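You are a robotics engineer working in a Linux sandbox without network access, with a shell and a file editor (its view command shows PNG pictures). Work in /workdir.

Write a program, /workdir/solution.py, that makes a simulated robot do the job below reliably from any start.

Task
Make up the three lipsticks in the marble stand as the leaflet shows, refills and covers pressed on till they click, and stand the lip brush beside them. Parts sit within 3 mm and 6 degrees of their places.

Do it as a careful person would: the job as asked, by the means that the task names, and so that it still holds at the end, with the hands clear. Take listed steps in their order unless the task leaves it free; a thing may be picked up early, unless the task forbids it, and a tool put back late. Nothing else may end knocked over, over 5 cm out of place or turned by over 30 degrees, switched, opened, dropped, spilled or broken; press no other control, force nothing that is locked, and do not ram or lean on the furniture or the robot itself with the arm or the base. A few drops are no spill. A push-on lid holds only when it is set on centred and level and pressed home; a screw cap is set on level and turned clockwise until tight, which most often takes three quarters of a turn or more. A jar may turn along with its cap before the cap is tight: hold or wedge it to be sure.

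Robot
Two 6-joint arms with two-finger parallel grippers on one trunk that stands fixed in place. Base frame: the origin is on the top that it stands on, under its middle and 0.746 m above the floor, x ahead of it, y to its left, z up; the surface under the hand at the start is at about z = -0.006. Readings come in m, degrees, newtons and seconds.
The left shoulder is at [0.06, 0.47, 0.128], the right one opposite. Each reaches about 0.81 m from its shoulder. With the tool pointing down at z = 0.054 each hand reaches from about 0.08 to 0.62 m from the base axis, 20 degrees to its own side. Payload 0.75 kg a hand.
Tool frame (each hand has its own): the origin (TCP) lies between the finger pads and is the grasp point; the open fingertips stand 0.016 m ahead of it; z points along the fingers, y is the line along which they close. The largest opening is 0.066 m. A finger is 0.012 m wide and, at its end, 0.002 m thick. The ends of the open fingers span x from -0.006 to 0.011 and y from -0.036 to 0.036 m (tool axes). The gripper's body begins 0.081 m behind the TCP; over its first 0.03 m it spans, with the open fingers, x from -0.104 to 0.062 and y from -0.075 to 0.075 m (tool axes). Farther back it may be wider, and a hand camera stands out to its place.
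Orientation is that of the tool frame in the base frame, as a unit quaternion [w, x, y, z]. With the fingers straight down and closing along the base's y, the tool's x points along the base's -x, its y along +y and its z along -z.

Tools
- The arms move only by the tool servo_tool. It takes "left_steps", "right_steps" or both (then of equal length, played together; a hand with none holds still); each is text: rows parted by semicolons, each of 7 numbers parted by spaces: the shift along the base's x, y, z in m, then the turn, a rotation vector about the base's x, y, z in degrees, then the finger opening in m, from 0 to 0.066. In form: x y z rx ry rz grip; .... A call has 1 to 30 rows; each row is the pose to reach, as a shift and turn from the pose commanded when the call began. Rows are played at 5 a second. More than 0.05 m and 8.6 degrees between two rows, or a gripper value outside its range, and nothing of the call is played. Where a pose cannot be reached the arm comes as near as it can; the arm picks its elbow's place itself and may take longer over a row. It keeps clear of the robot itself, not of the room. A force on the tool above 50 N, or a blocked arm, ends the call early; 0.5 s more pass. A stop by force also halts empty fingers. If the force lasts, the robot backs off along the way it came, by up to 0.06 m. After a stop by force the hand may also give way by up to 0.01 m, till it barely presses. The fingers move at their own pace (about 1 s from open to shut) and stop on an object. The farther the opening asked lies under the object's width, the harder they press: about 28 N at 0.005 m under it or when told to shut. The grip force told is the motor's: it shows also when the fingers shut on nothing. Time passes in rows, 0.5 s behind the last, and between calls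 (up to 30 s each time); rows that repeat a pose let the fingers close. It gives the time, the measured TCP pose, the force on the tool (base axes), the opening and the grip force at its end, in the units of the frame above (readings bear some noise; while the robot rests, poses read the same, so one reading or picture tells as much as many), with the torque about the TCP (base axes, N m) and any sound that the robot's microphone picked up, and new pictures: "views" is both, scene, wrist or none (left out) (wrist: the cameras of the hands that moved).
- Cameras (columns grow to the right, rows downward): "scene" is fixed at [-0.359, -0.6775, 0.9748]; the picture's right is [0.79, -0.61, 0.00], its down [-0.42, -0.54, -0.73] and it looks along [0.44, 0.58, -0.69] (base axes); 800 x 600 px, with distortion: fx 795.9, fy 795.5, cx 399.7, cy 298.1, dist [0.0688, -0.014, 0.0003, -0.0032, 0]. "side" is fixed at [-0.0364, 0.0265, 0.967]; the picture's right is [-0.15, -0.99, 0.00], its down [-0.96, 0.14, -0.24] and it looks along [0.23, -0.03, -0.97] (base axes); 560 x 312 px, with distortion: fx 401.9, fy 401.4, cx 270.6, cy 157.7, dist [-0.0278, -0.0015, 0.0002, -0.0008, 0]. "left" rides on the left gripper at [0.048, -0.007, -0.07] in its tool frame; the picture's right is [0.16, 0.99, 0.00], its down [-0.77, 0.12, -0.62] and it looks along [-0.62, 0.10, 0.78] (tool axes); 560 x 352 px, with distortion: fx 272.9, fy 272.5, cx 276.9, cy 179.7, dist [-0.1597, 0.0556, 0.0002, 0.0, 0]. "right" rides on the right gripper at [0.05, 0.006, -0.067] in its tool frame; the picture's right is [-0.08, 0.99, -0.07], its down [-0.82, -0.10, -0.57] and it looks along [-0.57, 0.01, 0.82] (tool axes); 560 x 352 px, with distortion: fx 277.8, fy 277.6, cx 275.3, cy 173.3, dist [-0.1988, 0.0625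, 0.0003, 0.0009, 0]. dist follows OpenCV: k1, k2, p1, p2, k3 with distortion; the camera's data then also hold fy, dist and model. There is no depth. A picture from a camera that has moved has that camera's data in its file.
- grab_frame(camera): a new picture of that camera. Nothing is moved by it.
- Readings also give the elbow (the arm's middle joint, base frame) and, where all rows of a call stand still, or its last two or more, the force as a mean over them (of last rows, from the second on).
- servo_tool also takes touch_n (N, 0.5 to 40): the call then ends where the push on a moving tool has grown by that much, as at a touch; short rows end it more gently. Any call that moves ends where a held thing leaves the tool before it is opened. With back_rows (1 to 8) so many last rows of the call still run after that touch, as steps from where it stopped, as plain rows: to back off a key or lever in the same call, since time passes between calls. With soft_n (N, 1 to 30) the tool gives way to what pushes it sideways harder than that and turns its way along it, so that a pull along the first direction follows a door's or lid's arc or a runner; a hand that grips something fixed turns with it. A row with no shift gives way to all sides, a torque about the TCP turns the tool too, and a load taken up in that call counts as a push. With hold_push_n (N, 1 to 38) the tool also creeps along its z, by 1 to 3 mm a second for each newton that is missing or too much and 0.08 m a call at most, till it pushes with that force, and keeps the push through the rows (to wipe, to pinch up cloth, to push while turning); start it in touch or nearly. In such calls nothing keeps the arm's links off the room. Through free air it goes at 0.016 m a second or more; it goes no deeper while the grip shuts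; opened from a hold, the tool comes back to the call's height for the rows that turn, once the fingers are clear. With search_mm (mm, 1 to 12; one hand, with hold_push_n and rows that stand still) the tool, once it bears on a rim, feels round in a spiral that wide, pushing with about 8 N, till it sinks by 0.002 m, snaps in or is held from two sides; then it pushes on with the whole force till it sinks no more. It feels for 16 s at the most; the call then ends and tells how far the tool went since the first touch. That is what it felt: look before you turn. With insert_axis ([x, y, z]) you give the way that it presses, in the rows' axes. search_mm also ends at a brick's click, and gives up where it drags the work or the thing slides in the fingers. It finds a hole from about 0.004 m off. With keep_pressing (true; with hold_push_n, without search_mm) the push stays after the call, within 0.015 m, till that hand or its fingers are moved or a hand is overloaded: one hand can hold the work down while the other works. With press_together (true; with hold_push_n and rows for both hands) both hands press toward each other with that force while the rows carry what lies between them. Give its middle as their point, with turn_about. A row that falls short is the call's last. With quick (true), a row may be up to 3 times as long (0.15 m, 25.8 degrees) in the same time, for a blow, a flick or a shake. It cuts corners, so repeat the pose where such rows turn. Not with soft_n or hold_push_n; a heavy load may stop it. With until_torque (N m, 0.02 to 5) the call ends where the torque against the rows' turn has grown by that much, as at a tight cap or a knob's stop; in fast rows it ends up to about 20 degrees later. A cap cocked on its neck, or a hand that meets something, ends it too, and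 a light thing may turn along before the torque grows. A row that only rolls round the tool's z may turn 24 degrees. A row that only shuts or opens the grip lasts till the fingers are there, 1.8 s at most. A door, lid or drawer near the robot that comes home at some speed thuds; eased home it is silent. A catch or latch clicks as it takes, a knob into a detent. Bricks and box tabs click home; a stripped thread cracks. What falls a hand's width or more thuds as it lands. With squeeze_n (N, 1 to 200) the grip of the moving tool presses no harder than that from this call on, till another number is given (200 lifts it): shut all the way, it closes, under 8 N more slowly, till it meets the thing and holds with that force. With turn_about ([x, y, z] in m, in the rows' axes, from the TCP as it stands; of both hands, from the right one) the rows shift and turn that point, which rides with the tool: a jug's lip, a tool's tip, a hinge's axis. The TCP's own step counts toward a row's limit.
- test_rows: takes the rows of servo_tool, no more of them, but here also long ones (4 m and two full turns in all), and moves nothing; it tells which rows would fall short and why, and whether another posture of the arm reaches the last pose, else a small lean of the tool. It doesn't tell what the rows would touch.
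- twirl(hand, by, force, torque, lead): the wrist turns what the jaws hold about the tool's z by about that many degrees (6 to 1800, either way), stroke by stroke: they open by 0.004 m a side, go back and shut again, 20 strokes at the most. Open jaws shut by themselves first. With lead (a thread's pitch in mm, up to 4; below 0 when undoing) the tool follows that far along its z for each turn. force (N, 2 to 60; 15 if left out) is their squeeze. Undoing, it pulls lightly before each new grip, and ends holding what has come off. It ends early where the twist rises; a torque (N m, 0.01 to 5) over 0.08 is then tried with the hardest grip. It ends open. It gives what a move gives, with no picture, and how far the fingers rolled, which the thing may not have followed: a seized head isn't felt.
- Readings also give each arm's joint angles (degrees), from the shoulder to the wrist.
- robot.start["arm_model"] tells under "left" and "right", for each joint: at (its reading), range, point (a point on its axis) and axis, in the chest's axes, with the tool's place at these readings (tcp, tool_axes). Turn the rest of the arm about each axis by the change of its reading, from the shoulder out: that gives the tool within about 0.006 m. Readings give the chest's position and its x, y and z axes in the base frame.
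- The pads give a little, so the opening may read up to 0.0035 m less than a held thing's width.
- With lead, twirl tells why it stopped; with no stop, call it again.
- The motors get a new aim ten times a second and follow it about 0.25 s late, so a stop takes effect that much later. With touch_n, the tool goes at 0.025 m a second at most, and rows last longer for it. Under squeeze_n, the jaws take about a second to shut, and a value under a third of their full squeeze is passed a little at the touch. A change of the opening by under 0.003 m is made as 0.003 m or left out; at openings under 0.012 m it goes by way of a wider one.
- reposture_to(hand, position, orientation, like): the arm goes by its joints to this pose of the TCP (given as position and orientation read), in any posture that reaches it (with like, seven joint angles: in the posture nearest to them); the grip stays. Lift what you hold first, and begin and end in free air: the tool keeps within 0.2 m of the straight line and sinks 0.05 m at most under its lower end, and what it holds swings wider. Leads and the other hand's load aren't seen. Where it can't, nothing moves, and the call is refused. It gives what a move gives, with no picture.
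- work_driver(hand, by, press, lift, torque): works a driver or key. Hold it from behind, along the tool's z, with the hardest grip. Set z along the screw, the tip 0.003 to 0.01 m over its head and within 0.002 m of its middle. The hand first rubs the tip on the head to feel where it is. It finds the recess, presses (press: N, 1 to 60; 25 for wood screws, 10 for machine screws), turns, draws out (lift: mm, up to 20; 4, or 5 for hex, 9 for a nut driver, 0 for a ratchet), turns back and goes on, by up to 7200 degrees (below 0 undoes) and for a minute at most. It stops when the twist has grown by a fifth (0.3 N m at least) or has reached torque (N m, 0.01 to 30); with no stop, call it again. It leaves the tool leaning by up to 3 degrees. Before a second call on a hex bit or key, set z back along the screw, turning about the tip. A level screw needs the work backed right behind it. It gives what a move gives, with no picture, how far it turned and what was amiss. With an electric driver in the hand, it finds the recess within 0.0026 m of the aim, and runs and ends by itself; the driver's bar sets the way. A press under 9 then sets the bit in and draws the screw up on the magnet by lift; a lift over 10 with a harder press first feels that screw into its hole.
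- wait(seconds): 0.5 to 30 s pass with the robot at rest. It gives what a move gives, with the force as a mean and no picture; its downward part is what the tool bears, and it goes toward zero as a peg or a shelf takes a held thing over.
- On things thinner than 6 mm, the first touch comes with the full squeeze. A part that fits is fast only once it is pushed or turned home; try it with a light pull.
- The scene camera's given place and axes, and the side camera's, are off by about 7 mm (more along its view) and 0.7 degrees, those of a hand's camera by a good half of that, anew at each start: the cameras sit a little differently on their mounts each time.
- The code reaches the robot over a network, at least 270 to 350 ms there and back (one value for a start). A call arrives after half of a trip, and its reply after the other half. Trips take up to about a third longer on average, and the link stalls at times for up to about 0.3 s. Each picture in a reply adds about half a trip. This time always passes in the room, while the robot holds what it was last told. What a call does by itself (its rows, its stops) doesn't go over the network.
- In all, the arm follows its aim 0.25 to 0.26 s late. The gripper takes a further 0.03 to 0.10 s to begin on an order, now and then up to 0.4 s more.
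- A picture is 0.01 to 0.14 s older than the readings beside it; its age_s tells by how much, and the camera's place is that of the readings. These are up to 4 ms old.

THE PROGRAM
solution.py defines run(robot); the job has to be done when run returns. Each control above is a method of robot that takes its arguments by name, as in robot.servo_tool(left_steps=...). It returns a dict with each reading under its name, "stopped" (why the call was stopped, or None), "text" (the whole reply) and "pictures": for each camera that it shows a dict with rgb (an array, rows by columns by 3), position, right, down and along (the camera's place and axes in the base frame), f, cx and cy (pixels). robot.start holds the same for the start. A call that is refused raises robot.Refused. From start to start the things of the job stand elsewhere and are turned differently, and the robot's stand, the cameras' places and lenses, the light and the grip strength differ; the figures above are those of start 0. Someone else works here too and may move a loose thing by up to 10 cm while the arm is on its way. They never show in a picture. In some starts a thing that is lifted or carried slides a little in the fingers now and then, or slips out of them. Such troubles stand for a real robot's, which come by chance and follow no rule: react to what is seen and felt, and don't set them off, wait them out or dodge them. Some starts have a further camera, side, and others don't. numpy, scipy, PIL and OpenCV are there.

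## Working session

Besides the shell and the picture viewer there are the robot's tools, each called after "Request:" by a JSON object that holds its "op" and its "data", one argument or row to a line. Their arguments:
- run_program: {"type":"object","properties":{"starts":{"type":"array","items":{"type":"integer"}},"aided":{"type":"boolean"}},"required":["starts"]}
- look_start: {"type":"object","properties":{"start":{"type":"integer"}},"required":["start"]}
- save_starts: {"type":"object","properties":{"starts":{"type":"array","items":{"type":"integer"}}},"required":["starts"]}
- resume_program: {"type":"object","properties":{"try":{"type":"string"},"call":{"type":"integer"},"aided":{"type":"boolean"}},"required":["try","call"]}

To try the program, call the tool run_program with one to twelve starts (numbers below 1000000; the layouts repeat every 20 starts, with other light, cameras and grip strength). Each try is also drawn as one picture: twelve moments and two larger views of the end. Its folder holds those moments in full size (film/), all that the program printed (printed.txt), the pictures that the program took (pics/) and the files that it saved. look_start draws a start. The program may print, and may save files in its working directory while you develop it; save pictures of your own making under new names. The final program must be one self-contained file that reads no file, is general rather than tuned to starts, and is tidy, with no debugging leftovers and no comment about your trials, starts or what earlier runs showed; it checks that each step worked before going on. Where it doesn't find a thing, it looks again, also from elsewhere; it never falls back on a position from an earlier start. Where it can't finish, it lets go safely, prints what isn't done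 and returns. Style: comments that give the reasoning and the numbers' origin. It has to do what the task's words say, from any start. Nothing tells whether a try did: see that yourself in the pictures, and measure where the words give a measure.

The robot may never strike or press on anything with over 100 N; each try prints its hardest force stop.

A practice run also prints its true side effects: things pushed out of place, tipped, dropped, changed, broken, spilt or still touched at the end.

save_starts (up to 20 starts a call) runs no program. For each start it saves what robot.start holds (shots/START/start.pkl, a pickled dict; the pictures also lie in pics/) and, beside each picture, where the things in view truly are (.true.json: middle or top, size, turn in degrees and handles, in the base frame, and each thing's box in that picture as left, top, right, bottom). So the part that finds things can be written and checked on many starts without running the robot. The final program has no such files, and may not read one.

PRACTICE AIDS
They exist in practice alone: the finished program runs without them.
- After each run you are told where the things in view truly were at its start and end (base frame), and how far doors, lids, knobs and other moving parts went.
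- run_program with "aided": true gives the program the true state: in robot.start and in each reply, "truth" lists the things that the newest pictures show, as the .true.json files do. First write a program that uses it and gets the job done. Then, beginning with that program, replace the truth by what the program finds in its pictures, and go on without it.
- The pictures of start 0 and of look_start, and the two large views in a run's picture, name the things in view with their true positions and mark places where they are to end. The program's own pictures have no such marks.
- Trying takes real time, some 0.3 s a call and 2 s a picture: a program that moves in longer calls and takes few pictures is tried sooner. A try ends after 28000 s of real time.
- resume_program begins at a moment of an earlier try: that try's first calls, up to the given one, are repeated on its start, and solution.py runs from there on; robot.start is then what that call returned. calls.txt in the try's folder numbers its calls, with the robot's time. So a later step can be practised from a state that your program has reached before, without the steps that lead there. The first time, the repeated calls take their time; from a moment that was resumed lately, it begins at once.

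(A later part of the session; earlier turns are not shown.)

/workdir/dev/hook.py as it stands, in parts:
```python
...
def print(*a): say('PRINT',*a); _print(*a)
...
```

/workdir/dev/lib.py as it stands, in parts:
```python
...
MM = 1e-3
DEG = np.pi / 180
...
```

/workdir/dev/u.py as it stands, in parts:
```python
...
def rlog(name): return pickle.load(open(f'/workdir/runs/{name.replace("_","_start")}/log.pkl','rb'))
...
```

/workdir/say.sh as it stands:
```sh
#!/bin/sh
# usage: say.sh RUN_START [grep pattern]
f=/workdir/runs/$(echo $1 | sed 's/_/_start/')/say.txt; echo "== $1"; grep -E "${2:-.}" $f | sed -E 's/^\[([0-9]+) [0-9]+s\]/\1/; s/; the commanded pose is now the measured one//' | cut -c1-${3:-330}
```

```bash
cd /workdir; ./say.sh 010_0 . 260
```

```text
== 010_0
56 cal True 1.031
89 SURVEY stand 0.55 leaf 0.67 rack 0.49 re 0.57 br 0.58 co 0.65 ca 0.63 ca 0.58 co 0.57 co 0.52 ca 0.34
94 leaflet ('navy', 'white', 'teal')
99 leaflet ('pink', 'red', 'purple')
105 inspect case [244.9 152.9 21.1] 0.69 [-0.0 -1.4 -1.7] lean 0 (-0.29 -0.26 0.27)
111 inspect case [145.3 180.2 21.2] 0.57 [1.1 -1.5 -1.9] lean 0 (0.07 0.21 0.22)
117 inspect case [344.7 152.6 21.0] 0.46 [0.6 -1.4 -1.2] lean 0 (0.15 -0.17 0.55)
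117 PLAN navy case direct left c2.7 lean 10 10 w25
120  look 0.51 [-0.2 -0.1 0.0 0.0 0.0 0.5]
125  gap 24.0 of 24.8
133  gauge 0.70 [-0.1 0.2 -1.1 0.7 -0.1 0.5] rel [-58.1 -1.1 41.1] t0 true [-58.0 -1.0 41.3] y0 t1
139  gauge 0.72 [-0.3 -0.5 -0.2 -1.1 -0.1 -0.5] rel [-60.2 0.3 23.6] t1 true [-59.9 1.0 23.6] y0 t0
147  sink True [0.2 0.3 19.1]F-1 [-0.7 -0.8 15.9]F2 [-0.1 -0.7 12.7]F1 [-0.2 0.5 7.8]F0 [0.1 -0.6 5.4]F2 [0.0 -0.9 2.0]F3 [0.1 -1.2 0.6]F11
153  DONE True true [-59.9 0.0 3.9] y0 t0 stand [-0.0 0.1 0.2]
155 PLAN white case direct left c2.2 lean 0 -0 w25
159  look 0.59 [0.2 0.0 0.0 0.0 -0.0 1.3]
166  gap 23.9 of 24.8
175  gauge 0.69 [-0.1 0.6 0.6 0.2 0.3 -0.0] rel [-17.4 -0.8 42.2] t1 true [-16.7 -1.0 42.3] y0 t0
181  gauge 0.64 [1.2 -0.4 0.1 -0.6 0.3 0.4] rel [-16.5 0.1 25.6] t1 true [-17.7 0.0 25.5] y0 t0
188  sink True [-0.5 0.5 19.0]F-1 [0.3 0.0 14.6]F1 [0.1 -0.3 11.5]F1 [0.3 -0.5 8.4]F1 [0.3 -0.8 4.5]F2 [0.2 -0.8 1.6]F2 [0.2 -0.9 0.7]F6
194  DONE True true [-18.7 -1.0 3.9] y-1 t0 stand [-0.1 -0.3 0.2]
196 PLAN teal case direct left c2.1 lean 0 -0 w25
200  look 0.66 [0.2 0.4 0.0 -0.0 -0.0 -0.1]
205  gap 23.9 of 24.8
213  gauge 0.73 [1.6 0.8 1.1 0.0 -0.3 0.1] rel [27.1 -1.6 43.1] t1 true [26.5 -2.0 42.3] y0 t0
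219  gauge 0.71 [-0.5 -0.5 -0.2 -0.4 0.2 0.5] rel [23.3 1.5 22.4] t0 true [22.6 1.0 21.6] y0 t1
229  sink True [-0.3 0.3 19.0]F-1 [0.2 -1.3 16.7]F1 [0.7 -1.1 14.9]F2 [-0.1 -0.6 10.9]F0 [0.0 -0.3 6.7]F1 [0.2 0.1 3.4]F0 [-0.1 -0.3 0.8]F4
235  DONE True true [23.6 0.0 3.9] y0 t0 stand [0.2 0.1 -0.1]
244 inspect refill [306.0 -28.2 27.1] 0.71 [-0.9 0.4 -1.0] lean 0 (0.83 -0.11 0.18)
244 PRINT Trying again: a refill is not to be seen.
287 SURVEY stand 0.50 leaf 0.68 rack 0.47 re 0.65 re 0.60 br 0.58 co 0.60 co 0.57 co 0.48 re 0.46
293 inspect refill [314.6 61.4 27.9] 0.78 [0.1 -1.4 -2.7] lean 0 (0.47 0.14 0.20)
301 inspect refill [306.9 -28.9 28.2] 0.73 [-2.0 0.9 -2.3] lean 0 (0.90 -0.06 0.17)
308 inspect refill [358.6 -7.4 0.0] None
308 PRINT Trying again: a refill is not to be seen.
350 SURVEY stand 0.55 leaf 0.62 rack 0.51 re 0.64 re 0.52 br 0.62 co 0.64 co 0.56 co 0.51 re 0.39
357 inspect refill [315.1 61.1 27.7] 0.81 [-0.2 -1.4 -2.4] lean 0 (0.50 0.26 0.22)
365 inspect refill [305.5 -28.0 26.9] 0.67 [-0.4 0.2 -0.8] lean 0 (0.87 -0.10 0.18)
373 inspect refill [385.3 74.2 3.2] 0.69 [3.5 -1.0 -2.3] lean 90 (0.59 0.22 0.42)
373 PLAN red refill direct right c1.6 lean 0 -0 w15
377  look 0.73 [0.1 -0.6 0.0 0.0 0.0 -0.4]
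385  gap 13.7 of 15.5
393  gauge 0.66 [0.3 -0.1 0.1 0.3 -0.4 -0.0] rel [-15.9 0.2 70.2] t1 true [-16.7 0.0 69.8] y16 t0
396  gauge 0.65 [0.1 -0.4 -0.3 -0.2 0.2 0.0] rel [-17.0 -0.6 56.3] t0 true [-17.7 -1.0 56.0] y16 t0
404  sink True [-0.6 -0.1 19.6]F0 [-0.3 1.3 16.5]F3 [0.1 -0.4 13.3]F2 [-0.5 0.2 8.7]F1 [0.2 0.1 4.2]F1 [-0.1 0.7 1.7]F9 [0.1 1.2 1.5]F11
407 SOUND heard snap
407  sink True [0.1 1.2 1.5]F11 P[0.1 1.1 1.5]F10 P[-0.0 1.0 1.4]F13 P[0.1 -0.0 -0.1]F19
413  DONE True true [-18.7 0.0 33.4] y16 t0 stand [0.1 -0.5 0.0]
415 PLAN purple refill direct left c1.7 lean 0 -0 w15
419  look 0.81 [-0.3 -0.8 0.0 -0.0 0.0 -0.4]
426  gap 13.8 of 15.5
433  gauge 0.60 [0.3 0.3 2.1 -0.5 -0.9 0.0] rel [26.0 -0.9 75.8] t2 true [26.5 -1.0 75.7] y8 t1
438  gauge 0.62 [-0.2 0.0 -0.3 0.2 -0.1 -0.0] rel [23.4 -0.8 56.9] t0 true [23.6 -1.0 57.0] y7 t1
447  sink True [0.5 -0.3 20.6]F1 [0.3 0.4 16.6]F2 [0.3 -0.9 12.8]F2 [0.1 -0.2 9.1]F1 [0.6 -0.3 4.6]F1 [0.2 -0.5 1.9]F6 [0.2 -0.7 2.0]F8
449 SOUND heard snap
449  sink True [0.2 -0.7 2.0]F8 P[0.2 -1.0 2.0]F7 P[0.3 -0.5 0.5]F11
455  DONE True true [24.6 -1.0 33.4] y8 t0 stand [-0.3 0.5 -0.0]
456 PLAN pink refill MOVE left c2.6 lean 10 10 w11
459  look 0.67 [-1.4 -0.3 0.0 0.0 -0.0 0.0]
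467  gap 10.7 of 11.3
483 inspect pink refill [199.0 138.2 3.7] 0.69 [0.5 1.3 3.2] lean 90 (0.52 0.11 0.45)
483 PLAN pink refill direct left c4.8 lean 50 40 w15
487  look 0.72 [0.4 0.2 0.0 0.0 0.0 -0.4]
492  gap 13.7 of 15.5
500  gauge 0.64 [-1.3 -1.4 0.1 0.5 0.5 0.0] rel [-58.7 -1.6 73.6] t0 true [-59.9 -2.0 73.7] y-43 t1
504  gauge 0.60 [-0.1 0.2 -0.2 -0.1 0.1 -0.0] rel [-60.5 0.3 54.9] t0 true [-60.9 1.0 54.0] y-43 t1
510  sink True [-0.1 -0.3 19.7]F2 [0.7 -0.5 15.5]F2 [0.3 -0.6 10.1]F1 [1.0 -1.2 6.3]F1 [-0.0 -0.9 2.5]F3 [0.0 -1.3 2.3]F6
512 SOUND heard snap
512  sink True [0.0 -1.3 2.3]F6 P[0.1 -1.3 2.1]F10 P[0.2 -1.9 0.9]F17
518  DONE True true [-60.9 0.0 33.4] y-42 t0 stand [0.7 0.2 0.1]
528 inspect cover [264.3 -149.4 13.1] 0.67 [3.4 8.4 -10.3] lean 90 (-0.66 0.17 0.67)
535 inspect cover [178.1 -121.4 10.5] 0.66 [2.1 1.0 -1.9] lean 95 (-0.05 0.60 0.34)
543 inspect cover [134.4 -174.9 13.6] 0.71 [0.6 -0.0 -2.5] lean 90 (-0.01 0.01 1.19)
543 PLAN navy cover MOVE right c1.4 lean 5 -0 w25
551  look 0.59 [0.5 0.7 0.0 -0.0 -0.0 1.0]
574 PRINT Trying again: the fingers missed the navy cover.
632 SURVEY stand 0.57 leaf 0.65 rack 0.49 co 0.66 co 0.59 co 0.53
639 inspect cover [264.7 -147.4 12.4] 0.69 [-0.2 -0.3 -0.5] lean 90 (-0.60 0.16 0.59)
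645 inspect cover [179.4 -120.3 9.4] 0.59 [-0.1 0.6 -0.2] lean 94 (-0.11 0.67 0.36)
651 inspect cover [134.3 -175.5 12.7] 0.62 [-4.1 0.3 -3.3] lean 90 (0.02 -0.04 0.85)
651 PLAN teal cover direct right c4.2 lean 50 40 w25
656  look 0.79 [-0.7 -1.2 0.0 -0.0 0.0 0.8]
673 STOPPED stopped in row 10 (right hand): the force on the tool passed its limit at 52 N (the readings are from after the stop) ['creep', 'play', '_pl', 'send']
673 PRINT Trying again: stopped in row 10 (right hand): the force on the tool passed its limit at 52 N (the readings are from after the stop).
714 SURVEY stand 0.52 leaf 0.67 rack 0.57 br 0.53 co 0.63 co 0.56 co 0.50 co 0.44
722 inspect cover [264.3 -149.5 13.3] 0.70 [0.6 0.6 -1.2] lean 90 (-0.78 0.18 0.55)
729 inspect cover [179.5 -121.1 11.2] 0.63 [-0.5 -0.0 -1.4] lean 96 (-0.05 0.70 0.27)
736 inspect cover [134.9 -174.8 13.1] 0.61 [-0.6 -0.8 -1.0] lean 90 (0.01 -0.02 1.03)
738 STOPPED stopped in row 9 (right hand): the force on the tool passed its limit at 91 N (the readings are from after the stop) ['follow', 'play', '_pl', 'send']
738 PRINT Trying again: stopped in row 9 (right hand): the force on the tool passed its limit at 91 N (the readings are from after the stop).
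783 SURVEY stand 0.53 leaf 0.64 rack 0.51 co 0.59 co 0.58 co 0.50
791 inspect cover [264.9 -149.1 12.4] 0.74 [0.0 0.1 -0.2] lean 90 (-0.70 0.18 0.52)
797 inspect cover [177.8 -121.2 9.4] 0.68 [0.9 0.0 0.1] lean 96 (-0.11 0.76 0.27)
804 inspect cover [133.4 -174.9 11.9] 0.65 [0.6 -0.5 -0.0] lean 90 (-0.00 -0.01 1.12)
804 PLAN navy cover MOVE right c1.6 lean 8 -0 w25
807  look 0.69 [-0.3 0.2 0.0 0.0 0.0 -0.3]
814  gap 23.4 of 24.8
830 inspect navy cover [219.9 -260.2 6.2] 0.65 [-0.0 0.1 0.0] lean 90 (-0.14 0.68 0.28)
830 PLAN navy cover direct right c3.9 lean 50 40 w25
834  look 0.75 [-0.1 -0.5 0.0 0.0 0.0 -0.1]
839  gap 23.4 of 24.8
847  gauge 0.44 [0.1 1.3 1.3 0.3 1.5 0.4] rel [-58.9 1.7 105.9] t1 true [-59.0 1.9 106.1] y0 t0
856  gauge 0.57 [0.8 -2.4 -1.4 -1.3 -0.5 0.9] rel [-59.5 -2.4 52.9] t1 true [-60.9 -0.1 53.1] y-1 t1
862 STOPPED stopped in row 2 (right hand): it sank and bears again, or is held from two sides ['g', 'search', '_pl', 'send']
866  sink True [-0.3 -0.0 11.9]F0 [-0.5 0.4 9.0]F4 [-0.7 0.9 9.0]F6 [-0.8 0.8 9.0]F6 S[0.3 -2.7 1.2]F3 [1.4 1.5 3.6]F-0 [0.2 1.4 3.0]F1 S[-0.5 3.6 1.1]F4 [0.2 4.2 1.2]F2
869 SOUND heard snap
869  sink True [0.2 4.2 1.2]F2 P[0.1 5.8 0.6]F13 P[0.7 7.3 0.3]F19 P[1.4 9.4 -1.2]F24
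875  DONE True true [-59.2 0.8 40.3] y0 t0 stand [-0.6 6.1 -3.5]
877 PLAN white cover direct right c4.0 lean 40 50 w25
880  look 0.66 [0.0 0.4 0.0 -0.0 -0.0 -0.3]
885  gap 23.4 of 24.8
893  gauge 0.37 [0.1 1.3 0.7 0.6 0.1 -1.5] rel [-16.1 1.2 104.2] t2 true [-14.8 0.9 104.2] y-1 t2
901  gauge 0.54 [1.1 0.3 -1.0 -0.3 -0.5 1.4] rel [-16.7 0.5 53.9] t1 true [-16.8 0.8 54.0] y0 t0
908  sink True [-0.2 0.8 11.9]F-0 [0.1 0.3 8.5]F3 [0.4 0.4 5.2]F1 [0.1 0.2 1.8]F2 [0.5 0.9 1.5]F4
912 SOUND heard snap
912  sink True [0.5 0.9 1.5]F4 P[0.6 1.8 1.2]F11 P[0.9 2.5 1.2]F17 P[1.2 4.6 0.6]F24 P[2.0 6.5 -2.2]F28
918  DONE True true [-17.8 0.4 40.3] y-2 t0 stand [-0.1 2.5 -0.5]
920 PLAN teal cover direct right c4.2 lean 40 -50 w25
923  look 0.77 [0.6 0.2 0.0 -0.0 0.0 0.4]
929  gap 23.4 of 24.8
937  gauge 0.53 [1.8 0.1 1.1 0.8 0.8 -1.7] rel [27.9 2.7 108.4] t1 true [27.4 2.4 108.1] y0 t1
946  gauge 0.69 [-0.1 -0.1 -1.1 -0.4 0.5 1.3] rel [24.3 -0.8 53.5] t0 true [23.8 -0.9 53.1] y1 t1
954  sink True [0.2 0.8 10.0]F-0 [-0.6 -0.2 7.8]F4 [-1.0 0.0 3.5]F1 [-0.5 -0.1 1.6]F4 [0.3 0.9 1.2]F2
957 SOUND heard snap
957  sink True [0.3 0.9 1.2]F2 P[0.7 1.5 1.0]F8 P[1.1 2.0 0.8]F18 P[1.7 2.6 -0.8]F25
963  DONE True true [23.8 -0.9 40.3] y-1 t0 stand [-0.2 0.7 0.3]
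964 PRINT Trying again: a brush is not to be seen.
1008 SURVEY stand 0.53 leaf 0.67 rack 0.50 br 0.55
1015 inspect brush [300.4 -73.9 53.4] 0.63 [0.2 0.0 -3.0] lean 0 (0.00 0.00 1.00)
1015 PLAN black brush direct right c1.6 lean 0 -0 w11
1019  look 0.51 [-0.4 -0.3 0.0 -0.0 -0.0 -0.2]
1024  gap 11.2 of 11.3
1031  gauge 0.50 [1.0 -0.0 0.4 -0.2 -1.8 -0.0] rel [64.2 1.2 77.2] t2 true [65.0 0.8 79.6] y21 t1
1036  gauge 0.56 [1.0 -0.7 6.1 1.0 0.9 0.0] rel [63.8 -0.2 64.7] t1 true [63.2 -0.4 60.9] y22 t1
1048  sink False [-0.0 0.4 27.1]F-0 [0.4 0.1 23.1]F1 [0.6 -0.3 17.9]F1 [0.4 0.3 13.6]F1 [0.7 0.1 10.1]F1 [0.8 0.2 6.3]F1 [1.1 1.4 6.2]F10 [1.1 1.5 6.1]F12 S[0.9 1.9 5.3]F8
1054  gauge 0.59 [-2.3 -3.7 1.9 -0.6 -2.0 0.0] rel [59.3 0.4 63.8] t2 true [61.0 1.3 59.9] y18 t0
1070  sink False [0.7 1.1 30.9]F1 [0.2 1.0 27.6]F1 [0.9 -0.7 23.0]F2 [1.1 -0.5 17.7]F2 [1.2 -0.6 13.7]F2 [0.5 -0.8 9.8]F-0 [1.3 -0.2 7.0]F3 [0.8 0.7 7.0]F8 [0.7 0.6 7.1]F4 S[1.6 3.3 6.1]F9 [1.9 3.4 6.0]F5 [1.9 3.6 6.0]F3 S[2.8 5.9 5.6]F8
1076  gauge 0.56 [6.7 4.4 1.7 -2.5 1.2 0.0] rel [71.2 9.2 57.1] t3 true [63.0 -1.7 52.1] y8 t1
1097  sink True [3.7 -0.8 25.7]F-2 [2.7 -0.6 22.6]F3 [2.7 -0.3 20.6]F2 [2.1 -0.7 18.3]F3 [1.2 -1.1 14.6]F1 [1.0 0.3 14.4]F6 [1.5 0.7 13.0]F5 [1.3 0.3 12.9]F7 [1.2 0.2 12.4]F5 S[0.6 -3.3 6.9]F4 [1.6 -0.4 6.7]F8 [1.8 0.1 6.6]F8 S[2.3 2.6 5.0]F8 [3.0 4.3 4.9]F11 
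1103  DONE False true [62.9 -1.3 31.4] y4 t0 stand [-0.9 -3.6 0.7]
1103 PRINT Trying again: the black brush is not home.
1157 SURVEY stand 0.51 leaf 0.72 rack 0.49
1157 PRINT Trying again: a brush is not to be seen.
1166 STOPPED stopped in row 7 (right hand): the force on the tool passed its limit at 56 N (the readings are from after the stop) ['follow', 'play', '_pl', 'send']
1204 SURVEY stand 0.52 leaf 0.65 rack 0.56 br 0.49
1210 inspect brush [224.0 23.7 49.3] 0.63 [0.5 -0.8 -2.0] lean 0 (0.00 0.00 1.00)
1210 PLAN black brush direct left c1.7 lean 0 -0 w12
1213  look 0.48 [-0.9 -0.6 0.0 -0.0 -0.0 -0.0]
1221  gap 11.0 of 12.4
1228  gauge 0.55 [3.2 0.9 5.8 -0.4 -0.3 0.0] rel [65.2 -0.0 76.0] t1 true [63.9 -1.4 80.6] y4 t0
1231  gauge 0.54 [-0.5 0.8 6.0 -0.3 0.8 0.0] rel [63.2 1.4 65.1] t1 true [63.0 -0.3 62.9] y4 t1
1245  sink True [0.4 0.8 27.2]F1 [0.7 -0.8 24.2]F4 [1.0 0.0 19.5]F2 [0.2 -0.1 14.1]F1 [0.4 0.2 10.1]F2 [0.3 -0.3 5.7]F1 [0.2 -0.5 4.5]F9 [0.3 -0.6 4.5]F10 [0.4 -0.6 4.5]F7 S[0.0 -0.3 3.4]F8 [-0.4 1.7 3.2]F4 [-1.4 3.1 3.6]F2 S[-1.7 2.8 2.5]F8 [-3.9 8.7 2.5]F5
1251  DONE False true [62.5 -0.9 31.4] y-1 t0 stand [-5.7 4.6 1.1]
1251 PRINT Trying again: the black brush is not home.
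1294 SURVEY stand 0.50 leaf 0.67 rack 0.54
1294 PRINT Trying again: a brush is not to be seen.
1337 SURVEY stand 0.49 leaf 0.69 rack 0.55 br 0.60
1343 inspect brush [217.1 43.3 51.3] 0.62 [-0.1 -1.6 0.0] lean 0 (0.00 0.00 1.00)
1343 PLAN black brush direct left c1.7 lean 0 -0 w12
1346  look 0.36 [-2.2 -0.5 0.0 0.0 0.0 -0.1]
1351  gap 11.0 of 12.4
1358  gauge 0.59 [2.5 1.1 8.4 -0.7 -1.6 -0.0] rel [64.0 0.3 85.7] t2 true [64.6 -0.3 83.5] y-11 t1
1362  gauge 0.63 [-1.1 0.1 4.6 -0.3 -1.8 -0.0] rel [61.2 1.2 62.8] t2 true [62.7 0.0 56.0] y-10 t2
1379  sink False [1.0 0.5 27.2]F-0 [0.4 0.2 23.6]F3 [0.5 -0.3 20.8]F2 [-0.3 0.7 14.4]F0 [-0.6 -0.4 10.6]F2 [-0.3 -0.5 9.7]F12 [-0.2 -0.9 9.6]F10 S[-0.8 -0.6 8.5]F7 [-1.4 1.0 8.4]F-1 [-1.3 0.4 8.4]F3 S[-1.4 -0.4 7.4]F6 [-3.5 4.6 7.3]F1 [-5.1 7.5 7.3]F4 S[-4.3 6
1385  gauge 0.50 [-4.4 -4.2 0.7 2.1 1.9 -0.0] rel [53.0 8.5 55.0] t4 true [63.2 -1.5 51.1] y-8 t2
1398  sink False [-4.0 7.7 20.3]F-0 [-2.5 6.4 12.1]F1 [-2.2 5.7 8.3]F8 [-1.5 3.5 6.9]F9 [-1.4 3.0 6.8]F12 [-0.9 3.0 6.9]F12 S[-0.8 1.4 5.7]F8 [-0.9 1.4 5.7]F8 [-0.7 1.2 5.6]F8 S[-1.1 1.5 5.1]F7
1404 PRINT Trying again: the stand has moved.
1445 SURVEY stand 0.59 leaf 0.68 rack 0.54
1445 PRINT Trying again: there is no place for the black brush.
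1453 PRINT Giving up: 7 attempts at the brushs were not enough.
1459 PRINT Not done: 1 brush(s) not in place.
```

```bash
cd /workdir/dev; cat > calls.py <<'E'
import sys; from u import *; import lib
from lib import *
L=rlog(sys.argv[1]); a,b=int(sys.argv[2]),int(sys.argv[3])
np.set_printoptions(precision=1)
for d in L:
    if 'n' in d and a<=d['n']<=b:
        r=d['reply']; s=d.get('side')
        if 'aim' in d:
            rows=d['args'][s+'_steps'].split(';')
            print(d['n'],'%.0f'%r['t'],s[0],[x for x in d['stack'] if x not in('g','_pl','send','play','call')][-3:],len(rows),'tool',d['tool'][:3,3]/MM,'lead',(d['aim']-d['joints'])/DEG,'F',np.array(r[s+'_force']),'gap %.1f'%(r[s+'_finger_gap']/MM),r.get('heard') or '',(r['stopped'] or '')[:60], ('q',d['joints']/DEG) if len(sys.argv)>4 else '')
        else: print(d['n'],d['name'],s)
E
python calls.py 010_0 545 576; python calls.py 010_0 652 676 q
```

```text
545 1196 r ['come_down', 'travel', 'follow'] 10 tool [ 115.9 -221.3  126.1] lead [  14.2   13.1  -19.2  -26.6  -14.  -122.7] F [-1.4 -2.3  0.2] gap 36.7   
546 1200 r ['pick_up', 'come_down', 'follow'] 20 tool [  94.7 -261.6  131.2] lead [  18.1   27.   -30.   -24.6    2.  -100.1] F [1.4 1.9 1. ] gap 36.7   
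547 1202 r ['pick_up', 'come_down', 'follow'] 20 tool [  96.  -263.7  130.1] lead [ 14.   23.1 -24.1 -14.6   8.5 -52.1] F [ 2.8  1.9 -0.6] gap 36.7   
548 1203 r ['pick_up', 'come_down', 'follow'] 20 tool [  96.  -265.3  128.9] lead [ 21.3  32.7 -34.6 -25.6   8.1 -89.7] F [2.4 2.3 0.9] gap 36.7   
549 1208 r ['pick_up', 'come_down', 'follow'] 20 tool [ 123.7 -227.2   98.8] lead [ 18.4  10.2 -18.5 -27.7 -13.2 -90. ] F [-1.4 -2.5 -0.7] gap 36.7   
550 1210 r ['pick_up', 'come_down', 'follow'] 8 tool [ 135.6 -211.7   88.8] lead [ 14.7   4.  -10.  -23.7 -22.9 -93.9] F [-1.4 -2.   0.1] gap 36.7   
551 grab_frame right
552 1215 r ['pick_up', 'settle', 'creep'] 20 tool [ 140.5 -195.    81.4] lead [  9.8   0.8  -3.6 -18.3 -26.3 -91. ] F [-1.5 -3.1  0.4] gap 36.7   
553 1220 r ['pick_up', 'settle', 'creep'] 20 tool [ 143.8 -172.9   80.8] lead [  5.4  -1.5   1.7 -13.8 -31.9 -96.6] F [-2.  -3.1 -0.3] gap 36.7   
554 1225 r ['pick_up', 'settle', 'creep'] 20 tool [ 143.8 -148.5   83.2] lead [   0.7   -2.8    5.8   -8.5  -36.4 -102. ] F [-1.2 -3.8  0. ] gap 36.7   
555 1230 r ['pick_up', 'settle', 'creep'] 20 tool [ 141.2 -123.2   87.2] lead [  -3.7   -3.6    8.4   -2.8  -39.8 -107.2] F [ 0.  -4.1 -0.2] gap 36.7   
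556 1235 r ['pick_up', 'settle', 'creep'] 20 tool [135.  -97.   92.3] lead [  -8.2   -3.5    8.6    3.8  -41.1 -113.2] F [ 1.3 -2.3 -0.2] gap 36.7   
557 1239 r ['pick_up', 'settle', 'creep'] 20 tool [123.8 -70.2  98.7] lead [ -12.4   -2.8    7.    10.8  -40.9 -120.1] F [-0.2 -2.8  0.5] gap 36.7   
558 1243 r ['pick_up', 'settle', 'creep'] 12 tool [116.4 -53.5 102.5] lead [ -14.4   -2.2    5.1   15.2  -40.  -124.6] F [-0.3  1.8  1.1] gap 36.7   
559 1244 r ['pick_up', 'settle', 'creep'] 20 tool [111.7 -52.2 106.3] lead [  5.2   1.1  -3.6 -11.3 -28.2 -95.9] F [ 3.2 -7.9  0.9] gap 36.7   
560 1249 r ['pick_up', 'settle', 'creep'] 20 tool [180.1 -81.   67.3] lead [  4.5  -2.4  -1.7  -0.7 -29.7 -99.3] F [ 0.   5.3 -1.4] gap 36.7   
561 1252 r ['pick_up', 'settle', 'creep'] 11 tool [217.4 -98.4  59.5] lead [   4.8   -2.9   -0.1    4.9  -30.4 -101.2] F [ 1.9  4.  -1.6] gap 36.7   
562 1257 r ['pick_up', 'settle', 'creep'] 20 tool [218.2 -85.9  62.3] lead [   4.4   -3.2   -1.     2.2  -29.6 -101.3] F [ 1.2  4.7 -1.5] gap 36.7   
563 1259 r ['pick_up', 'settle', 'creep'] 9 tool [219.7 -98.9  60.1] lead [   4.9   -3.2    0.2    5.1  -30.7 -101.3] F [ 1.1  3.2 -1.2] gap 36.7   
564 1264 r ['pick_up', 'settle', 'creep'] 20 tool [219.8 -85.8  63.1] lead [   4.4   -3.4   -0.5    2.   -29.9 -100.7] F [ 1.   4.8 -1.1] gap 36.7   
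565 1267 r ['pick_up', 'settle', 'creep'] 9 tool [220.3 -99.7  60.7] lead [   4.8   -3.3    0.4    5.1  -30.9 -101.3] F [ 0.4  4.2 -1.7] gap 36.7   
566 1272 r ['pick_up', 'settle', 'creep'] 20 tool [219.1 -86.3  47.9] lead [   4.1   -3.1   -0.9    2.1  -29.8 -101.3] F [ 1.7  3.8 -2.2] gap 36.7   
567 1274 r ['pick_up', 'settle', 'creep'] 10 tool [218.6 -98.7  34.5] lead [   4.5   -3.2    0.5    5.6  -31.1 -102.2] F [ 0.7  5.1 -1.1] gap 36.7   
568 1279 r ['pick_up', 'settle', 'creep'] 20 tool [218.5 -88.2  36.2] lead [   4.1   -3.3   -0.5    2.5  -30.2 -101.5] F [ 0.   4.7 -1.8] gap 36.7   
569 1282 r ['pick_up', 'settle', 'creep'] 8 tool [ 219.1 -100.3   34.8] lead [   4.5   -3.1    0.3    5.7  -31.  -102.3] F [ 0.3  5.1 -1.8] gap 36.7   
570 1287 r ['pick_up', 'settle', 'creep'] 20 tool [220.  -92.1  36.4] lead [   4.1   -3.2   -0.4    3.4  -30.2 -101.6] F [ 0.3  5.2 -1.7] gap 36.7   
571 1289 r ['pick_up', 'settle', 'creep'] 6 tool [ 221.2 -101.4   35.3] lead [   4.7   -3.2    0.6    5.4  -31.3 -101.7] F [ 0.7  3.6 -1.6] gap 36.7   
572 1293 r ['pick_up', 'settle', 'creep'] 20 tool [222.8 -92.6  38.3] lead [   4.2   -3.3    0.1    3.6  -30.6 -101.5] F [ 0.8  5.1 -1.8] gap 36.7   
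573 1296 r ['pick_up', 'settle', 'creep'] 6 tool [ 221.9 -101.1   38.1] lead [   4.6   -2.9    0.5    5.8  -31.1 -102.1] F [ 1.3  5.1 -0.1] gap 36.7   
574 1297 r ['install', 'pick_up', 'set_fingers'] 2 tool [ 221.8 -101.1   38.4] lead [   4.5   -2.8    0.5    5.8  -31.1 -102.1] F [ 2.   3.7 -1.5] gap 0.0   
575 1302 r ['do_step', 'back_off', 'press'] 17 tool [225.4 -69.7  61.7] lead [   3.8   -1.6   -2.4   -1.9  -29.  -100.6] F [-0.2 -3.9  1.5] gap 0.0   
576 1303 r ['do_step', 'back_off', 'set_fingers'] 2 tool [225.6 -69.7  61.9] lead [   3.8   -1.7   -2.3   -1.9  -29.1 -100.6] F [ 0.1 -3.9  0.1] gap 8.0   
652 1474 r ['come_down', 'travel', 'follow'] 20 tool [ 338.3 -182.3  114. ] lead [  -3.8  -16.2   27.5   23.6  -28.2 -101.1] F [-1.7 -2.2  0. ] gap 37.0   ('q', array([ 40.9,  42.3,  58.7,  10.3, 125.8, 152.9]))
653 1478 r ['come_down', 'travel', 'follow'] 20 tool [ 314.6 -178.6  105.2] lead [ -1.4  10.6 -13.4 -23.5  29.3 -84.8] F [ 2.8  2.4 -1.7] gap 37.0   ('q', array([ 32.7,  -6.4, 139.4,  91.5,  28.4,  -7.9]))
654 1480 r ['come_down', 'travel', 'follow'] 6 tool [ 312.8 -192.7  100. ] lead [  2.    3.2 -15.1 -52.    7.6 -56.6] F [0.  1.2 1.9] gap 37.0   ('q', array([ 28.2,  -3.3, 149. , 126.7,  42.1, -65. ]))
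655 1482 r ['pick_up', 'come_down', 'follow'] 1 tool [ 312.8 -192.7  100. ] lead [  1.8   2.9 -13.9 -47.8   7.  -52.1] F [-0.1  0.3  1.9] gap 37.0   ('q', array([ 28.2,  -3.3, 149. , 126.7,  42.1, -65. ]))
656 grab_frame right
657 1487 r ['pick_up', 'settle', 'creep'] 20 tool [ 304.6 -199.1   85.5] lead [  7.8  -1.4 -13.9 -40.5  -2.4 -46.3] F [-2.5 -0.5  0.7] gap 37.0   ('q', array([ 22.3,   2. , 148.1, 115.3,  51.8, -78.6]))
658 1492 r ['pick_up', 'settle', 'creep'] 20 tool [ 300.7 -205.4   72.1] lead [ 13.4  -5.4 -12.  -34.7  -9.3 -46.5] F [-3.  -0.1  0.7] gap 37.0   ('q', array([ 17. ,   8.2, 143.6, 101.1,  59.9, -91.2]))
659 1497 r ['pick_up', 'settle', 'creep'] 20 tool [ 300.5 -215.1   56.8] lead [ 17.2  -9.1  -7.8 -28.6 -13.7 -48.9] F [-3.3  0.2  1.3] gap 37.0   ('q', array([  13.5,   14. ,  137. ,   86.6,   65.5, -101.6]))
660 1502 r ['pick_up', 'settle', 'creep'] 20 tool [ 304.  -227.8   42. ] lead [ 19.1 -12.   -1.9 -22.3 -17.4 -53.9] F [-2.  -0.3  1.2] gap 37.0   ('q', array([  12. ,   19.2,  128.6,   71.9,   70.4, -109.4]))
661 1506 r ['pick_up', 'settle', 'creep'] 20 tool [ 312.4 -244.1   28.1] lead [ 19.4 -14.3   4.7 -16.8 -20.8 -60. ] F [-2.7 -0.8  0.4] gap 37.0   ('q', array([  12. ,   23.6,  119.6,   57.9,   75. , -116. ]))
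662 1509 r ['pick_up', 'settle', 'creep'] 8 tool [ 316.  -250.    23.7] lead [ 19.  -14.8   7.1 -14.9 -22.1 -62.6] F [-2.6 -0.2  1.2] gap 37.0   ('q', array([  12.6,   25. ,  116.1,   52.7,   76.7, -118.5]))
663 1514 r ['pick_up', 'settle', 'creep'] 20 tool [ 376.9 -346.7   22. ] lead [ 16.1 -11.5  11.8 -16.  -17.1 -71.7] F [ 2.8  0.3 26.3] gap 33.8   ('q', array([  2.6,  33.6,  97.1,  32.2,  92.8, -98.5]))
664 1518 r ['pick_up', 'settle', 'creep'] 20 tool [ 348.1 -292.9   20.8] lead [ 20.6 -14.8   9.4 -14.4 -19.9 -65.6] F [ 6.3 -2.8  1.6] gap 36.6   ('q', array([   6.6,   28.1,  109.4,   44.9,   81.6, -111.8]))
665 1522 r ['pick_up', 'settle', 'creep'] 11 tool [ 314.4 -249.4   25.3] lead [ 19.2 -16.5   7.9 -14.7 -23.1 -61.9] F [ 3.9  0.3 -2.9] gap 37.0   ('q', array([  12.7,   24.9,  116.3,   52.9,   77.1, -119.5]))
666 1526 r ['pick_up', 'settle', 'creep'] 20 tool [ 372.7 -345.5   21.9] lead [ 16.5 -11.7  11.4 -15.7 -17.1 -71.9] F [ 2.5 -0.4 24.5] gap 34.2   ('q', array([  2.7,  33.3,  98. ,  32.6,  92.6, -99.4]))
667 1531 r ['pick_up', 'settle', 'creep'] 20 tool [ 338.5 -283.6   20.5] lead [ 19.6 -15.    8.9 -14.4 -20.2 -65.4] F [ 6.6 -5.9  4.6] gap 37.0   ('q', array([   8.3,   27.6,  110.6,   45.7,   81.2, -112.8]))
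668 1534 r ['pick_up', 'settle', 'creep'] 10 tool [ 312.7 -247.7   26.1] lead [ 19.1 -16.3   7.8 -14.6 -22.9 -61.8] F [ 4.1  0.8 -2.8] gap 37.0   ('q', array([  13. ,   24.4,  116.7,   53.2,   76.7, -119.9]))
669 1539 r ['pick_up', 'settle', 'creep'] 20 tool [ 370.4 -343.9   21.8] lead [ 16.8 -12.2  11.7 -15.1 -17.7 -71.9] F [ 0.7 -2.4 22.8] gap 34.0   ('q', array([   2.9,   33.1,   98.5,   32.6,   92.4, -100.1]))
670 1544 r ['pick_up', 'settle', 'creep'] 20 tool [ 332.7 -275.4   20.5] lead [ 18.9 -15.6   9.  -14.4 -20.7 -65. ] F [ 4.7 -0.9 -0.5] gap 37.0   ('q', array([   9.6,   27.5,  111.2,   46.6,   80.8, -113.9]))
671 1546 r ['pick_up', 'settle', 'creep'] 9 tool [ 311.1 -247.    26.7] lead [ 19.3 -16.3   7.7 -14.6 -23.  -61.7] F [ 2.9 -0.4 -1.3] gap 37.0   ('q', array([  13.2,   24.1,  117.1,   53.4,   76.5, -120.3]))
672 1551 r ['pick_up', 'settle', 'creep'] 20 tool [ 368.7 -343.8   21.3] lead [ 18.1 -12.   12.  -14.7 -18.9 -71.9] F [ 4.1 -6.7 34.4] gap 33.0   ('q', array([   2.2,   33.5,   99. ,   34.1,   92.8, -102.7]))
673 1554 r ['pick_up', 'settle', 'creep'] 20 tool [ 366.3 -341.6   21.9] lead [0. 0. 0. 0. 0. 0.] F [-2.   1.1  3. ] gap 36.7  stopped in row 10 (right hand): the force on the tool passed ('q', array([   0.3,   31.3,  103.4,   38.3,   88.9, -107.3]))
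674 1555 r ['do_step', 'back_off', 'press'] 2 tool [ 366.3 -342.6   21.8] lead [ 0.  -0.7 -0.3  0.3 -0.2 -0.3] F [-0.2 -0.1 -0.3] gap 36.1   ('q', array([   0.3,   31.2,  103.4,   38. ,   88.8, -107. ]))
675 1556 r ['do_step', 'back_off', 'set_fingers'] 2 tool [ 365.8 -342.9   23.8] lead [ 0.  -0.5 -0.2  0.4 -0.6 -0.3] F [-2.8  0.8  2.7] gap 43.1   ('q', array([   0.3,   31. ,  103.4,   37.9,   89.2, -107. ]))
676 1559 r ['back_off', 'rise', 'follow'] 8 tool [ 368.4 -345.3  101. ] lead [ 0.1 -1.4  0.4  0.8 -0.2 -0.3] F [ 0.3  0.4 -2.7] gap 44.2   ('q', array([  0.2,  22.4,  99.7,  37.5,  99.2, -99.9]))
```

```bash
cd /workdir/dev; python calls.py 010_0 538 545 q;  python calls.py 010_0 646 652 q; python calls.py 010_0 732 739 q; python calls.py 010_0 1158 1167 q; cat > t.py <<'E'
import sys; from u import *
L=rlog('010_0')
for d in L:
    if d.get('n') in (542,544,545,650,652): print(d['n'],d['reply']['text'][:700],'\n')
E
python t.py
```

```text
538 1179 r ['look_around', 'look', 'follow'] 20 tool [  31.3 -261.5  122.9] lead [-28.5   2.    2.3   1.9 -23.1 -28.9] F [-1.8  2.7  0.2] gap 65.8   ('q', array([130.3, -26.5, 143.9, -34.6,  73.4, 116.5]))
539 1180 r ['look_around', 'look', 'follow'] 3 tool [  26.  -261.6  121.4] lead [-30.4   1.9   2.2   2.2 -24.1 -30. ] F [-0.8  1.3  0.2] gap 65.8   ('q', array([134. , -27.7, 146.2, -37.7,  72. , 113.7]))
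540 grab_frame right
541 1186 r ['look_around', 'look', 'follow'] 20 tool [  27.5 -275.5  122.5] lead [-10.    7.4  -0.5   0.9 -10.9 -16.8] F [0.6 2.8 1.2] gap 65.8   ('q', array([ 78.7, -28.1, 139.1,  22.9,  73.4, 165.4]))
542 1189 r ['look_around', 'look', 'follow'] 10 tool [ 128.9 -261.4  132.5] lead [  3.8  12.   -4.5   2.4 -15.   -7.8] F [2.  1.2 1. ] gap 65.8   ('q', array([ 34.2, -30.1, 145.7,  45.9,  70. , 172.8]))
543 grab_frame right
544 1193 r ['come_down', 'travel', 'follow'] 20 tool [ 107.9 -280.7  146. ] lead [  27.2   33.   -31.8  -29.2   -6.  -109.5] F [ 1.1  1.4 -0.3] gap 36.7   ('q', array([ 30.9, -36. , 147.3,  45.8,  77.9, 173.7]))
545 1196 r ['come_down', 'travel', 'follow'] 10 tool [ 115.9 -221.3  126.1] lead [  14.2   13.1  -19.2  -26.6  -14.  -122.7] F [-1.4 -2.3  0.2] gap 36.7   ('q', array([ 54.5,  -3.7, 121.4,  30.1,  86.9, 138.6]))
646 1468 r ['look_around', 'look', 'follow'] 15 tool [ 336.  -179.5  114.8] lead [ 44.4 -29.6  42.8 -16.8 -40.5  -1.7] F [ 1.5 -0.2  0.4] gap 66.0   ('q', array([ 41.7,  42.2,  58.6,   9.7, 125.7, 152.1]))
647 grab_frame right
648 1470 r ['look_around', 'look', 'follow'] 17 tool [ 336.1 -180.   114.7] lead [ 32.1 -25.8  36.   -3.  -33.9 -29.6] F [0.4 1.5 2. ] gap 66.0   ('q', array([ 41.6,  42.2,  58.7,   9.8, 125.7, 152.1]))
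649 grab_frame right
650 1471 r ['look_around', 'look', 'follow'] 15 tool [ 337.6 -181.   114.8] lead [ 39.4 -26.4  37.9 -11.9 -36.7   8.6] F [-2.3 -2.   0.8] gap 66.0   ('q', array([ 41.2,  42.2,  58.6,  10.1, 125.7, 152.9]))
651 grab_frame right
652 1474 r ['come_down', 'travel', 'follow'] 20 tool [ 338.3 -182.3  114. ] lead [  -3.8  -16.2   27.5   23.6  -28.2 -101.1] F [-1.7 -2.2  0. ] gap 37.0   ('q', array([ 40.9,  42.3,  58.7,  10.3, 125.8, 152.9]))
732 1690 r ['look_around', 'look', 'follow'] 13 tool [ 101.9 -192.4  101.4] lead [ 0.4 -0.  -0.1 -1.2 -0.6  1.1] F [-0.7  3.3 -0.3] gap 66.0   ('q', array([  93.6,  -21.3,  141.2,  -25.7,   45.6, -151.2]))
733 grab_frame right
734 1695 r ['look_around', 'look', 'follow'] 20 tool [ 122.5 -230.3  103. ] lead [-0.4 -0.3  0.1  0.6 -0.7  0.2] F [0.3 2.  0.9] gap 66.0   ('q', array([ 81. , -33.9, 149.9, -12.2,  38.6, -22.2]))
735 1696 r ['look_around', 'look', 'follow'] 2 tool [ 122.8 -231.   102.9] lead [-0.4 -0.1 -0.   0.6 -0.7 -0.2] F [0.9 2.8 0.1] gap 66.0   ('q', array([ 80.9, -34. , 150. , -12.2,  38.6, -21.8]))
736 grab_frame right
737 1702 r ['look_around', 'look', 'follow'] 20 tool [ 415.8 -187.1  157.6] lead [-0.1 -0.4 -0.4  0.4 -0.6  0.4] F [-3.7 -1.8 -1. ] gap 66.0   ('q', array([26.1, 12.2, 91.5, 28.8, 69.2, 47.8]))
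738 1705 r ['look_around', 'look', 'follow'] 9 tool [ 546.8 -208.9  113.9] lead [0. 0. 0. 0. 0. 0.] F [-2.4 -1.6  0.1] gap 66.0  stopped in row 9 (right hand): the force on the tool passed  ('q', array([11.4, 35.2, 71.2, 50.2, 72.6, 67.5]))
739 1706 r ['do_step', 'back_off', 'press'] 2 tool [ 546.9 -208.8  113.9] lead [-0.  -0.8 -0.3  0.1 -0.2 -0.3] F [-5.7 -1.9 -2.7] gap 66.0   ('q', array([11.5, 35.1, 71.2, 50.1, 72.5, 67.8]))
1158 2643 l ['do_step', 'back_off', 'press'] 1 tool [  3.9 280.1 155.7] lead [-0.1 -0.8 -0.1  0.2 -0.2 -0.1] F [-1.3 -1.5 -0.8] gap 65.8   ('q', array([-118.2,  -17.9,  124.9,    8.7,   89.2,  -79.1]))
1159 2644 l ['do_step', 'back_off', 'set_fingers'] 2 tool [  3.9 280.1 155.7] lead [-0.1 -0.8 -0.1  0.2 -0.2 -0.1] F [-0.3 -1.9 -0.8] gap 65.8   ('q', array([-118.2,  -17.9,  124.9,    8.7,   89.2,  -79.1]))
1160 2646 l ['back_off', 'rise', 'follow'] 2 tool [  4.7 281.2 163.8] lead [-0.1 -0.8 -0.6  0.  -0.1 -0.1] F [-0.5 -0.4 -2.2] gap 65.8   ('q', array([-118.1,  -18.5,  123.8,    8.7,   91.1,  -78.6]))
1161 2647 r ['do_step', 'back_off', 'press'] 1 tool [  78.3 -422.5  185.5] lead [-56.9  20.3 -39.3  -4.1 -14.3 -95. ] F [0.9 0.8 0.8] gap 66.0   ('q', array([ 61.8, -41.8, 137.8,   4.5, 113.5, 103.2]))
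1162 2648 r ['do_step', 'back_off', 'set_fingers'] 2 tool [  78.3 -422.5  185.5] lead [-56.9  20.3 -39.3  -4.1 -14.3 -95. ] F [1.1 0.6 0.7] gap 66.0   ('q', array([ 61.8, -41.8, 137.8,   4.5, 113.5, 103.2]))
1163 2653 r ['back_off', 'rise', 'follow'] 20 tool [-125.5 -374.3   97.5] lead [-57.6 -18.7 -23.9 -50.7  38.4 -66. ] F [-0.1  1.3  2. ] gap 66.0   ('q', array([106.2, -19.2, 151.1,  54.3,  73.1, 147.3]))
1164 2655 r ['back_off', 'rise', 'follow'] 7 tool [-162.9 -401.    78.1] lead [-56.4 -28.5 -19.  -62.2  51.  -50.9] F [-0.3  1.   1.9] gap 66.0   ('q', array([118.2, -14.3, 154.7,  66.7,  64.3, 154.1]))
1165 2659 l ['park', 'travel', 'follow'] 16 tool [326.4 474.2 299.3] lead [ 0.3 -0.6 -0.7 -0.3 -0.1  0. ] F [-0.1 -0.1 -2.4] gap 65.8   ('q', array([ -0.3, -18.2,  95.4,   0.3,  97.9,   0. ]))
1166 2661 r ['park', 'travel', 'follow'] 20 tool [-270.8 -368.4   33.5] lead [0. 0. 0. 0. 0. 0.] F [-2.5  1.3  0.7] gap 66.0  stopped in row 7 (right hand): the force on the tool passed  ('q', array([130.9,  16.3, 145.1, 104.8,  63.8, 128.6]))
1167 2666 r ['park', 'travel', 'follow'] 20 tool [ 235.9 -227.9  201. ] lead [-0.1 -0.9 -0.5  0.1 -0.4  0.3] F [ 1.   0.6 -2.1] gap 66.0   ('q', array([ 35.3,  -8.6, 108.7,  28.1,  88.9,  34.3]))
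542 t: 1188.7
left_position: [0.3362, 0.469, 0.3027]
left_orientation: [0.047, 0.003, 0.999, -0.001]
left_force: [1.2, 0.0, 1.3]
left_mean force: [2.09, -0.18, 0.8]
left_moment: [-0.06, -0.14, 0.03]
left_finger_gap: 0.0298
left_gripper_force: 0.0
left_joint angles: [0.1, -17.7, 0.0, 94.2, 0.1, 98.1, -0.2]
left_elbow: [0.026, 0.4703, 0.432]
right_position: [0.1306, -0.2592, 0.1407]
right_orientation: [-0.339, 0.914, 0.184, -0.127]
right_force: [2.0, 1.2, 1.0]
right_mean force: [2.89, 1.19, 0.43]
right_moment: [-0.05, 0.05, 0.12]
right_finger_gap: 0.0658
right_gripper_force: 0.1
right_joint angles: [34.2, -30.1, 0.0, 145.7, 45.9, 70.0, 172.8]
right_elbow: [-0.0222, -0.526, 0.4169]
right joints all 

544 t: 1192.8
left_position: [0.3362, 0.469, 0.3027]
left_orientation: [0.047, 0.003, 0.999, -0.001]
left_force: [2.3, -0.5, 0.6]
left_moment: [-0.06, -0.13, -0.06]
left_finger_gap: 0.0298
left_gripper_force: 0.0
left_joint angles: [0.1, -17.7, 0.0, 94.2, 0.1, 98.1, -0.2]
left_elbow: [0.026, 0.4703, 0.432]
right_position: [0.1091, -0.2776, 0.1547]
right_orientation: [-0.348, 0.906, 0.187, -0.151]
right_force: [1.1, 1.4, -0.3]
right_moment: [0.0, -0.15, 0.01]
right_finger_gap: 0.0367
right_gripper_force: 0.1
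right_joint angles: [30.9, -36.0, 0.0, 147.3, 45.8, 77.9, 173.7]
right_elbow: [-0.0498, -0.5358, 0.4061]
right hand out of reach, approached as far as the arm can: row 2 (row 2: joint 6 at it 

545 t: 1195.6
left_position: [0.3362, 0.469, 0.3027]
left_orientation: [0.047, 0.003, 0.999, -0.001]
left_force: [1.5, -0.2, 0.2]
left_mean force: [1.95, -0.33, 0.26]
left_moment: [0.0, -0.13, -0.02]
left_finger_gap: 0.0298
left_gripper_force: 0.1
left_joint angles: [0.1, -17.7, 0.0, 94.2, 0.1, 98.1, -0.2]
left_elbow: [0.026, 0.4703, 0.432]
right_position: [0.1149, -0.2205, 0.1342]
right_orientation: [-0.225, 0.683, 0.654, -0.233]
right_force: [-1.4, -2.3, 0.2]
right_mean force: [-1.65, -1.87, -0.32]
right_moment: [0.06, -0.01, -0.06]
right_finger_gap: 0.0367
right_gripper_force: 0.1
right_joint angles: [54.5, -3.7, 0.0, 121.4, 30.1, 86.9, 138.6]
right_elbow: [0.083, -0.437, 0.4312]
right joints 

650 t: 1471.3
left_position: [0.3331, 0.4688, 0.303]
left_orientation: [0.045, 0.001, 0.999, -0.001]
left_force: [3.4, 0.1, 3.3]
left_moment: [-0.01, 0.14, 0.0]
left_finger_gap: 0.0658
left_gripper_force: 0.0
left_joint angles: [0.2, -18.1, 0.0, 94.5, 0.0, 98.4, 0.0]
left_elbow: [0.0229, 0.47, 0.432]
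right_position: [0.3392, -0.1879, 0.1191]
right_orientation: [-0.037, 0.747, 0.529, -0.401]
right_force: [-2.3, -2.0, 0.8]
right_moment: [-0.02, -0.03, -0.02]
right_finger_gap: 0.066
right_gripper_force: 0.1
right_joint angles: [41.2, 42.2, 0.0, 58.7, 10.1, 125.7, 152.9]
right_elbow: [0.245, -0.3078, 0.3099]
right hand out of reach, approached as far as the arm can: row 1 (row 1: joint 5 at its end  

652 t: 1473.7
left_position: [0.3331, 0.4688, 0.303]
left_orientation: [0.045, 0.001, 0.999, -0.001]
left_force: [3.5, -1.0, 3.0]
left_moment: [0.0, 0.16, -0.01]
left_finger_gap: 0.0658
left_gripper_force: 0.0
left_joint angles: [0.2, -18.1, 0.0, 94.5, 0.0, 98.4, 0.0]
left_elbow: [0.0229, 0.47, 0.432]
right_position: [0.3399, -0.1891, 0.1183]
right_orientation: [-0.039, 0.748, 0.527, -0.403]
right_force: [-1.7, -2.2, 0.0]
right_moment: [-0.03, 0.01, 0.01]
right_finger_gap: 0.037
right_gripper_force: 0.1
right_joint angles: [40.9, 42.3, 0.0, 58.6, 10.3, 125.7, 152.9]
right_elbow: [0.246, -0.309, 0.3101]
right hand out of reach, approached as far as the arm can: row 1 (row 1: joint 5 at its end (1 
```

```bash
cd /workdir/dev; cat > t.py <<'E'
import sys,glob; from u import *
from lib import *
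np.set_printoptions(precision=1)
for run in ('010_0','010_2','010_3','010_5','009_13','009_5','009_9'):
  L=rlog(run); bad={}; print('==',run)
  for d in L:
    if 'aim' in d:
        t=d['reply']['text']; s=d['side']
        tail=t[t.index('right_elbow'):].split('\n',1)[1]
        tail=' | '.join(l for l in tail.split('\n') if l and not l.startswith('chest') and not l.startswith('truth'))
        lead=abs(d['aim']-d['joints']).max()/DEG
        b='reach' in tail or 'short' in tail
        if b and not bad.get(s): print(d['n'],s,[x for x in d['stack'] if x not in('g','_pl','send','play','call')][-3:],'aim',d['aim']/DEG,'q',d['joints']/DEG,tail[:600]); 
        if b: bad[s]=True
        elif lead<2: bad[s]=False
E
python t.py
```

```text
== 010_0
495 right ['post_watcher', 'look', 'follow'] aim [121.7  19.   82.4 -33.2 102.3  58.4] q [121.8   8.6  86.4 -23.4 101.1  58.3] right hand out of reach, approached as far as the arm can: row 19 (row 19: the arm would meet the robot's body; short by 0.021 m and 5.0 degrees) | right joints allow a turn about the tool's z of: [110.0, 0.0]
1109 right ['back_off', 'rise', 'follow'] aim [ 66.1  45.2  23.6   9.3 108.2  78.2] q [ 65.3  54.9  14.7   9.7 109.   81.1] right hand out of reach, approached as far as the arm can: row 4 (row 4: the arm is stretched; short by 0.011 m and 0.0 degrees) | right joints allow a turn about the tool's z of: [90.0, -250.0] | stops so far: 2, the hardest at 91 N
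== 010_2
== 010_3
== 010_5
== 009_13
== 009_5
== 009_9Traceback (most recent call last):
  File "/workdir/dev/t.py", line 9, in <module>
    tail=t[t.index('right_elbow'):].split('\n',1)[1]
           ~~~~~~~^^^^^^^^^^^^^^^
ValueError: substring not found
```

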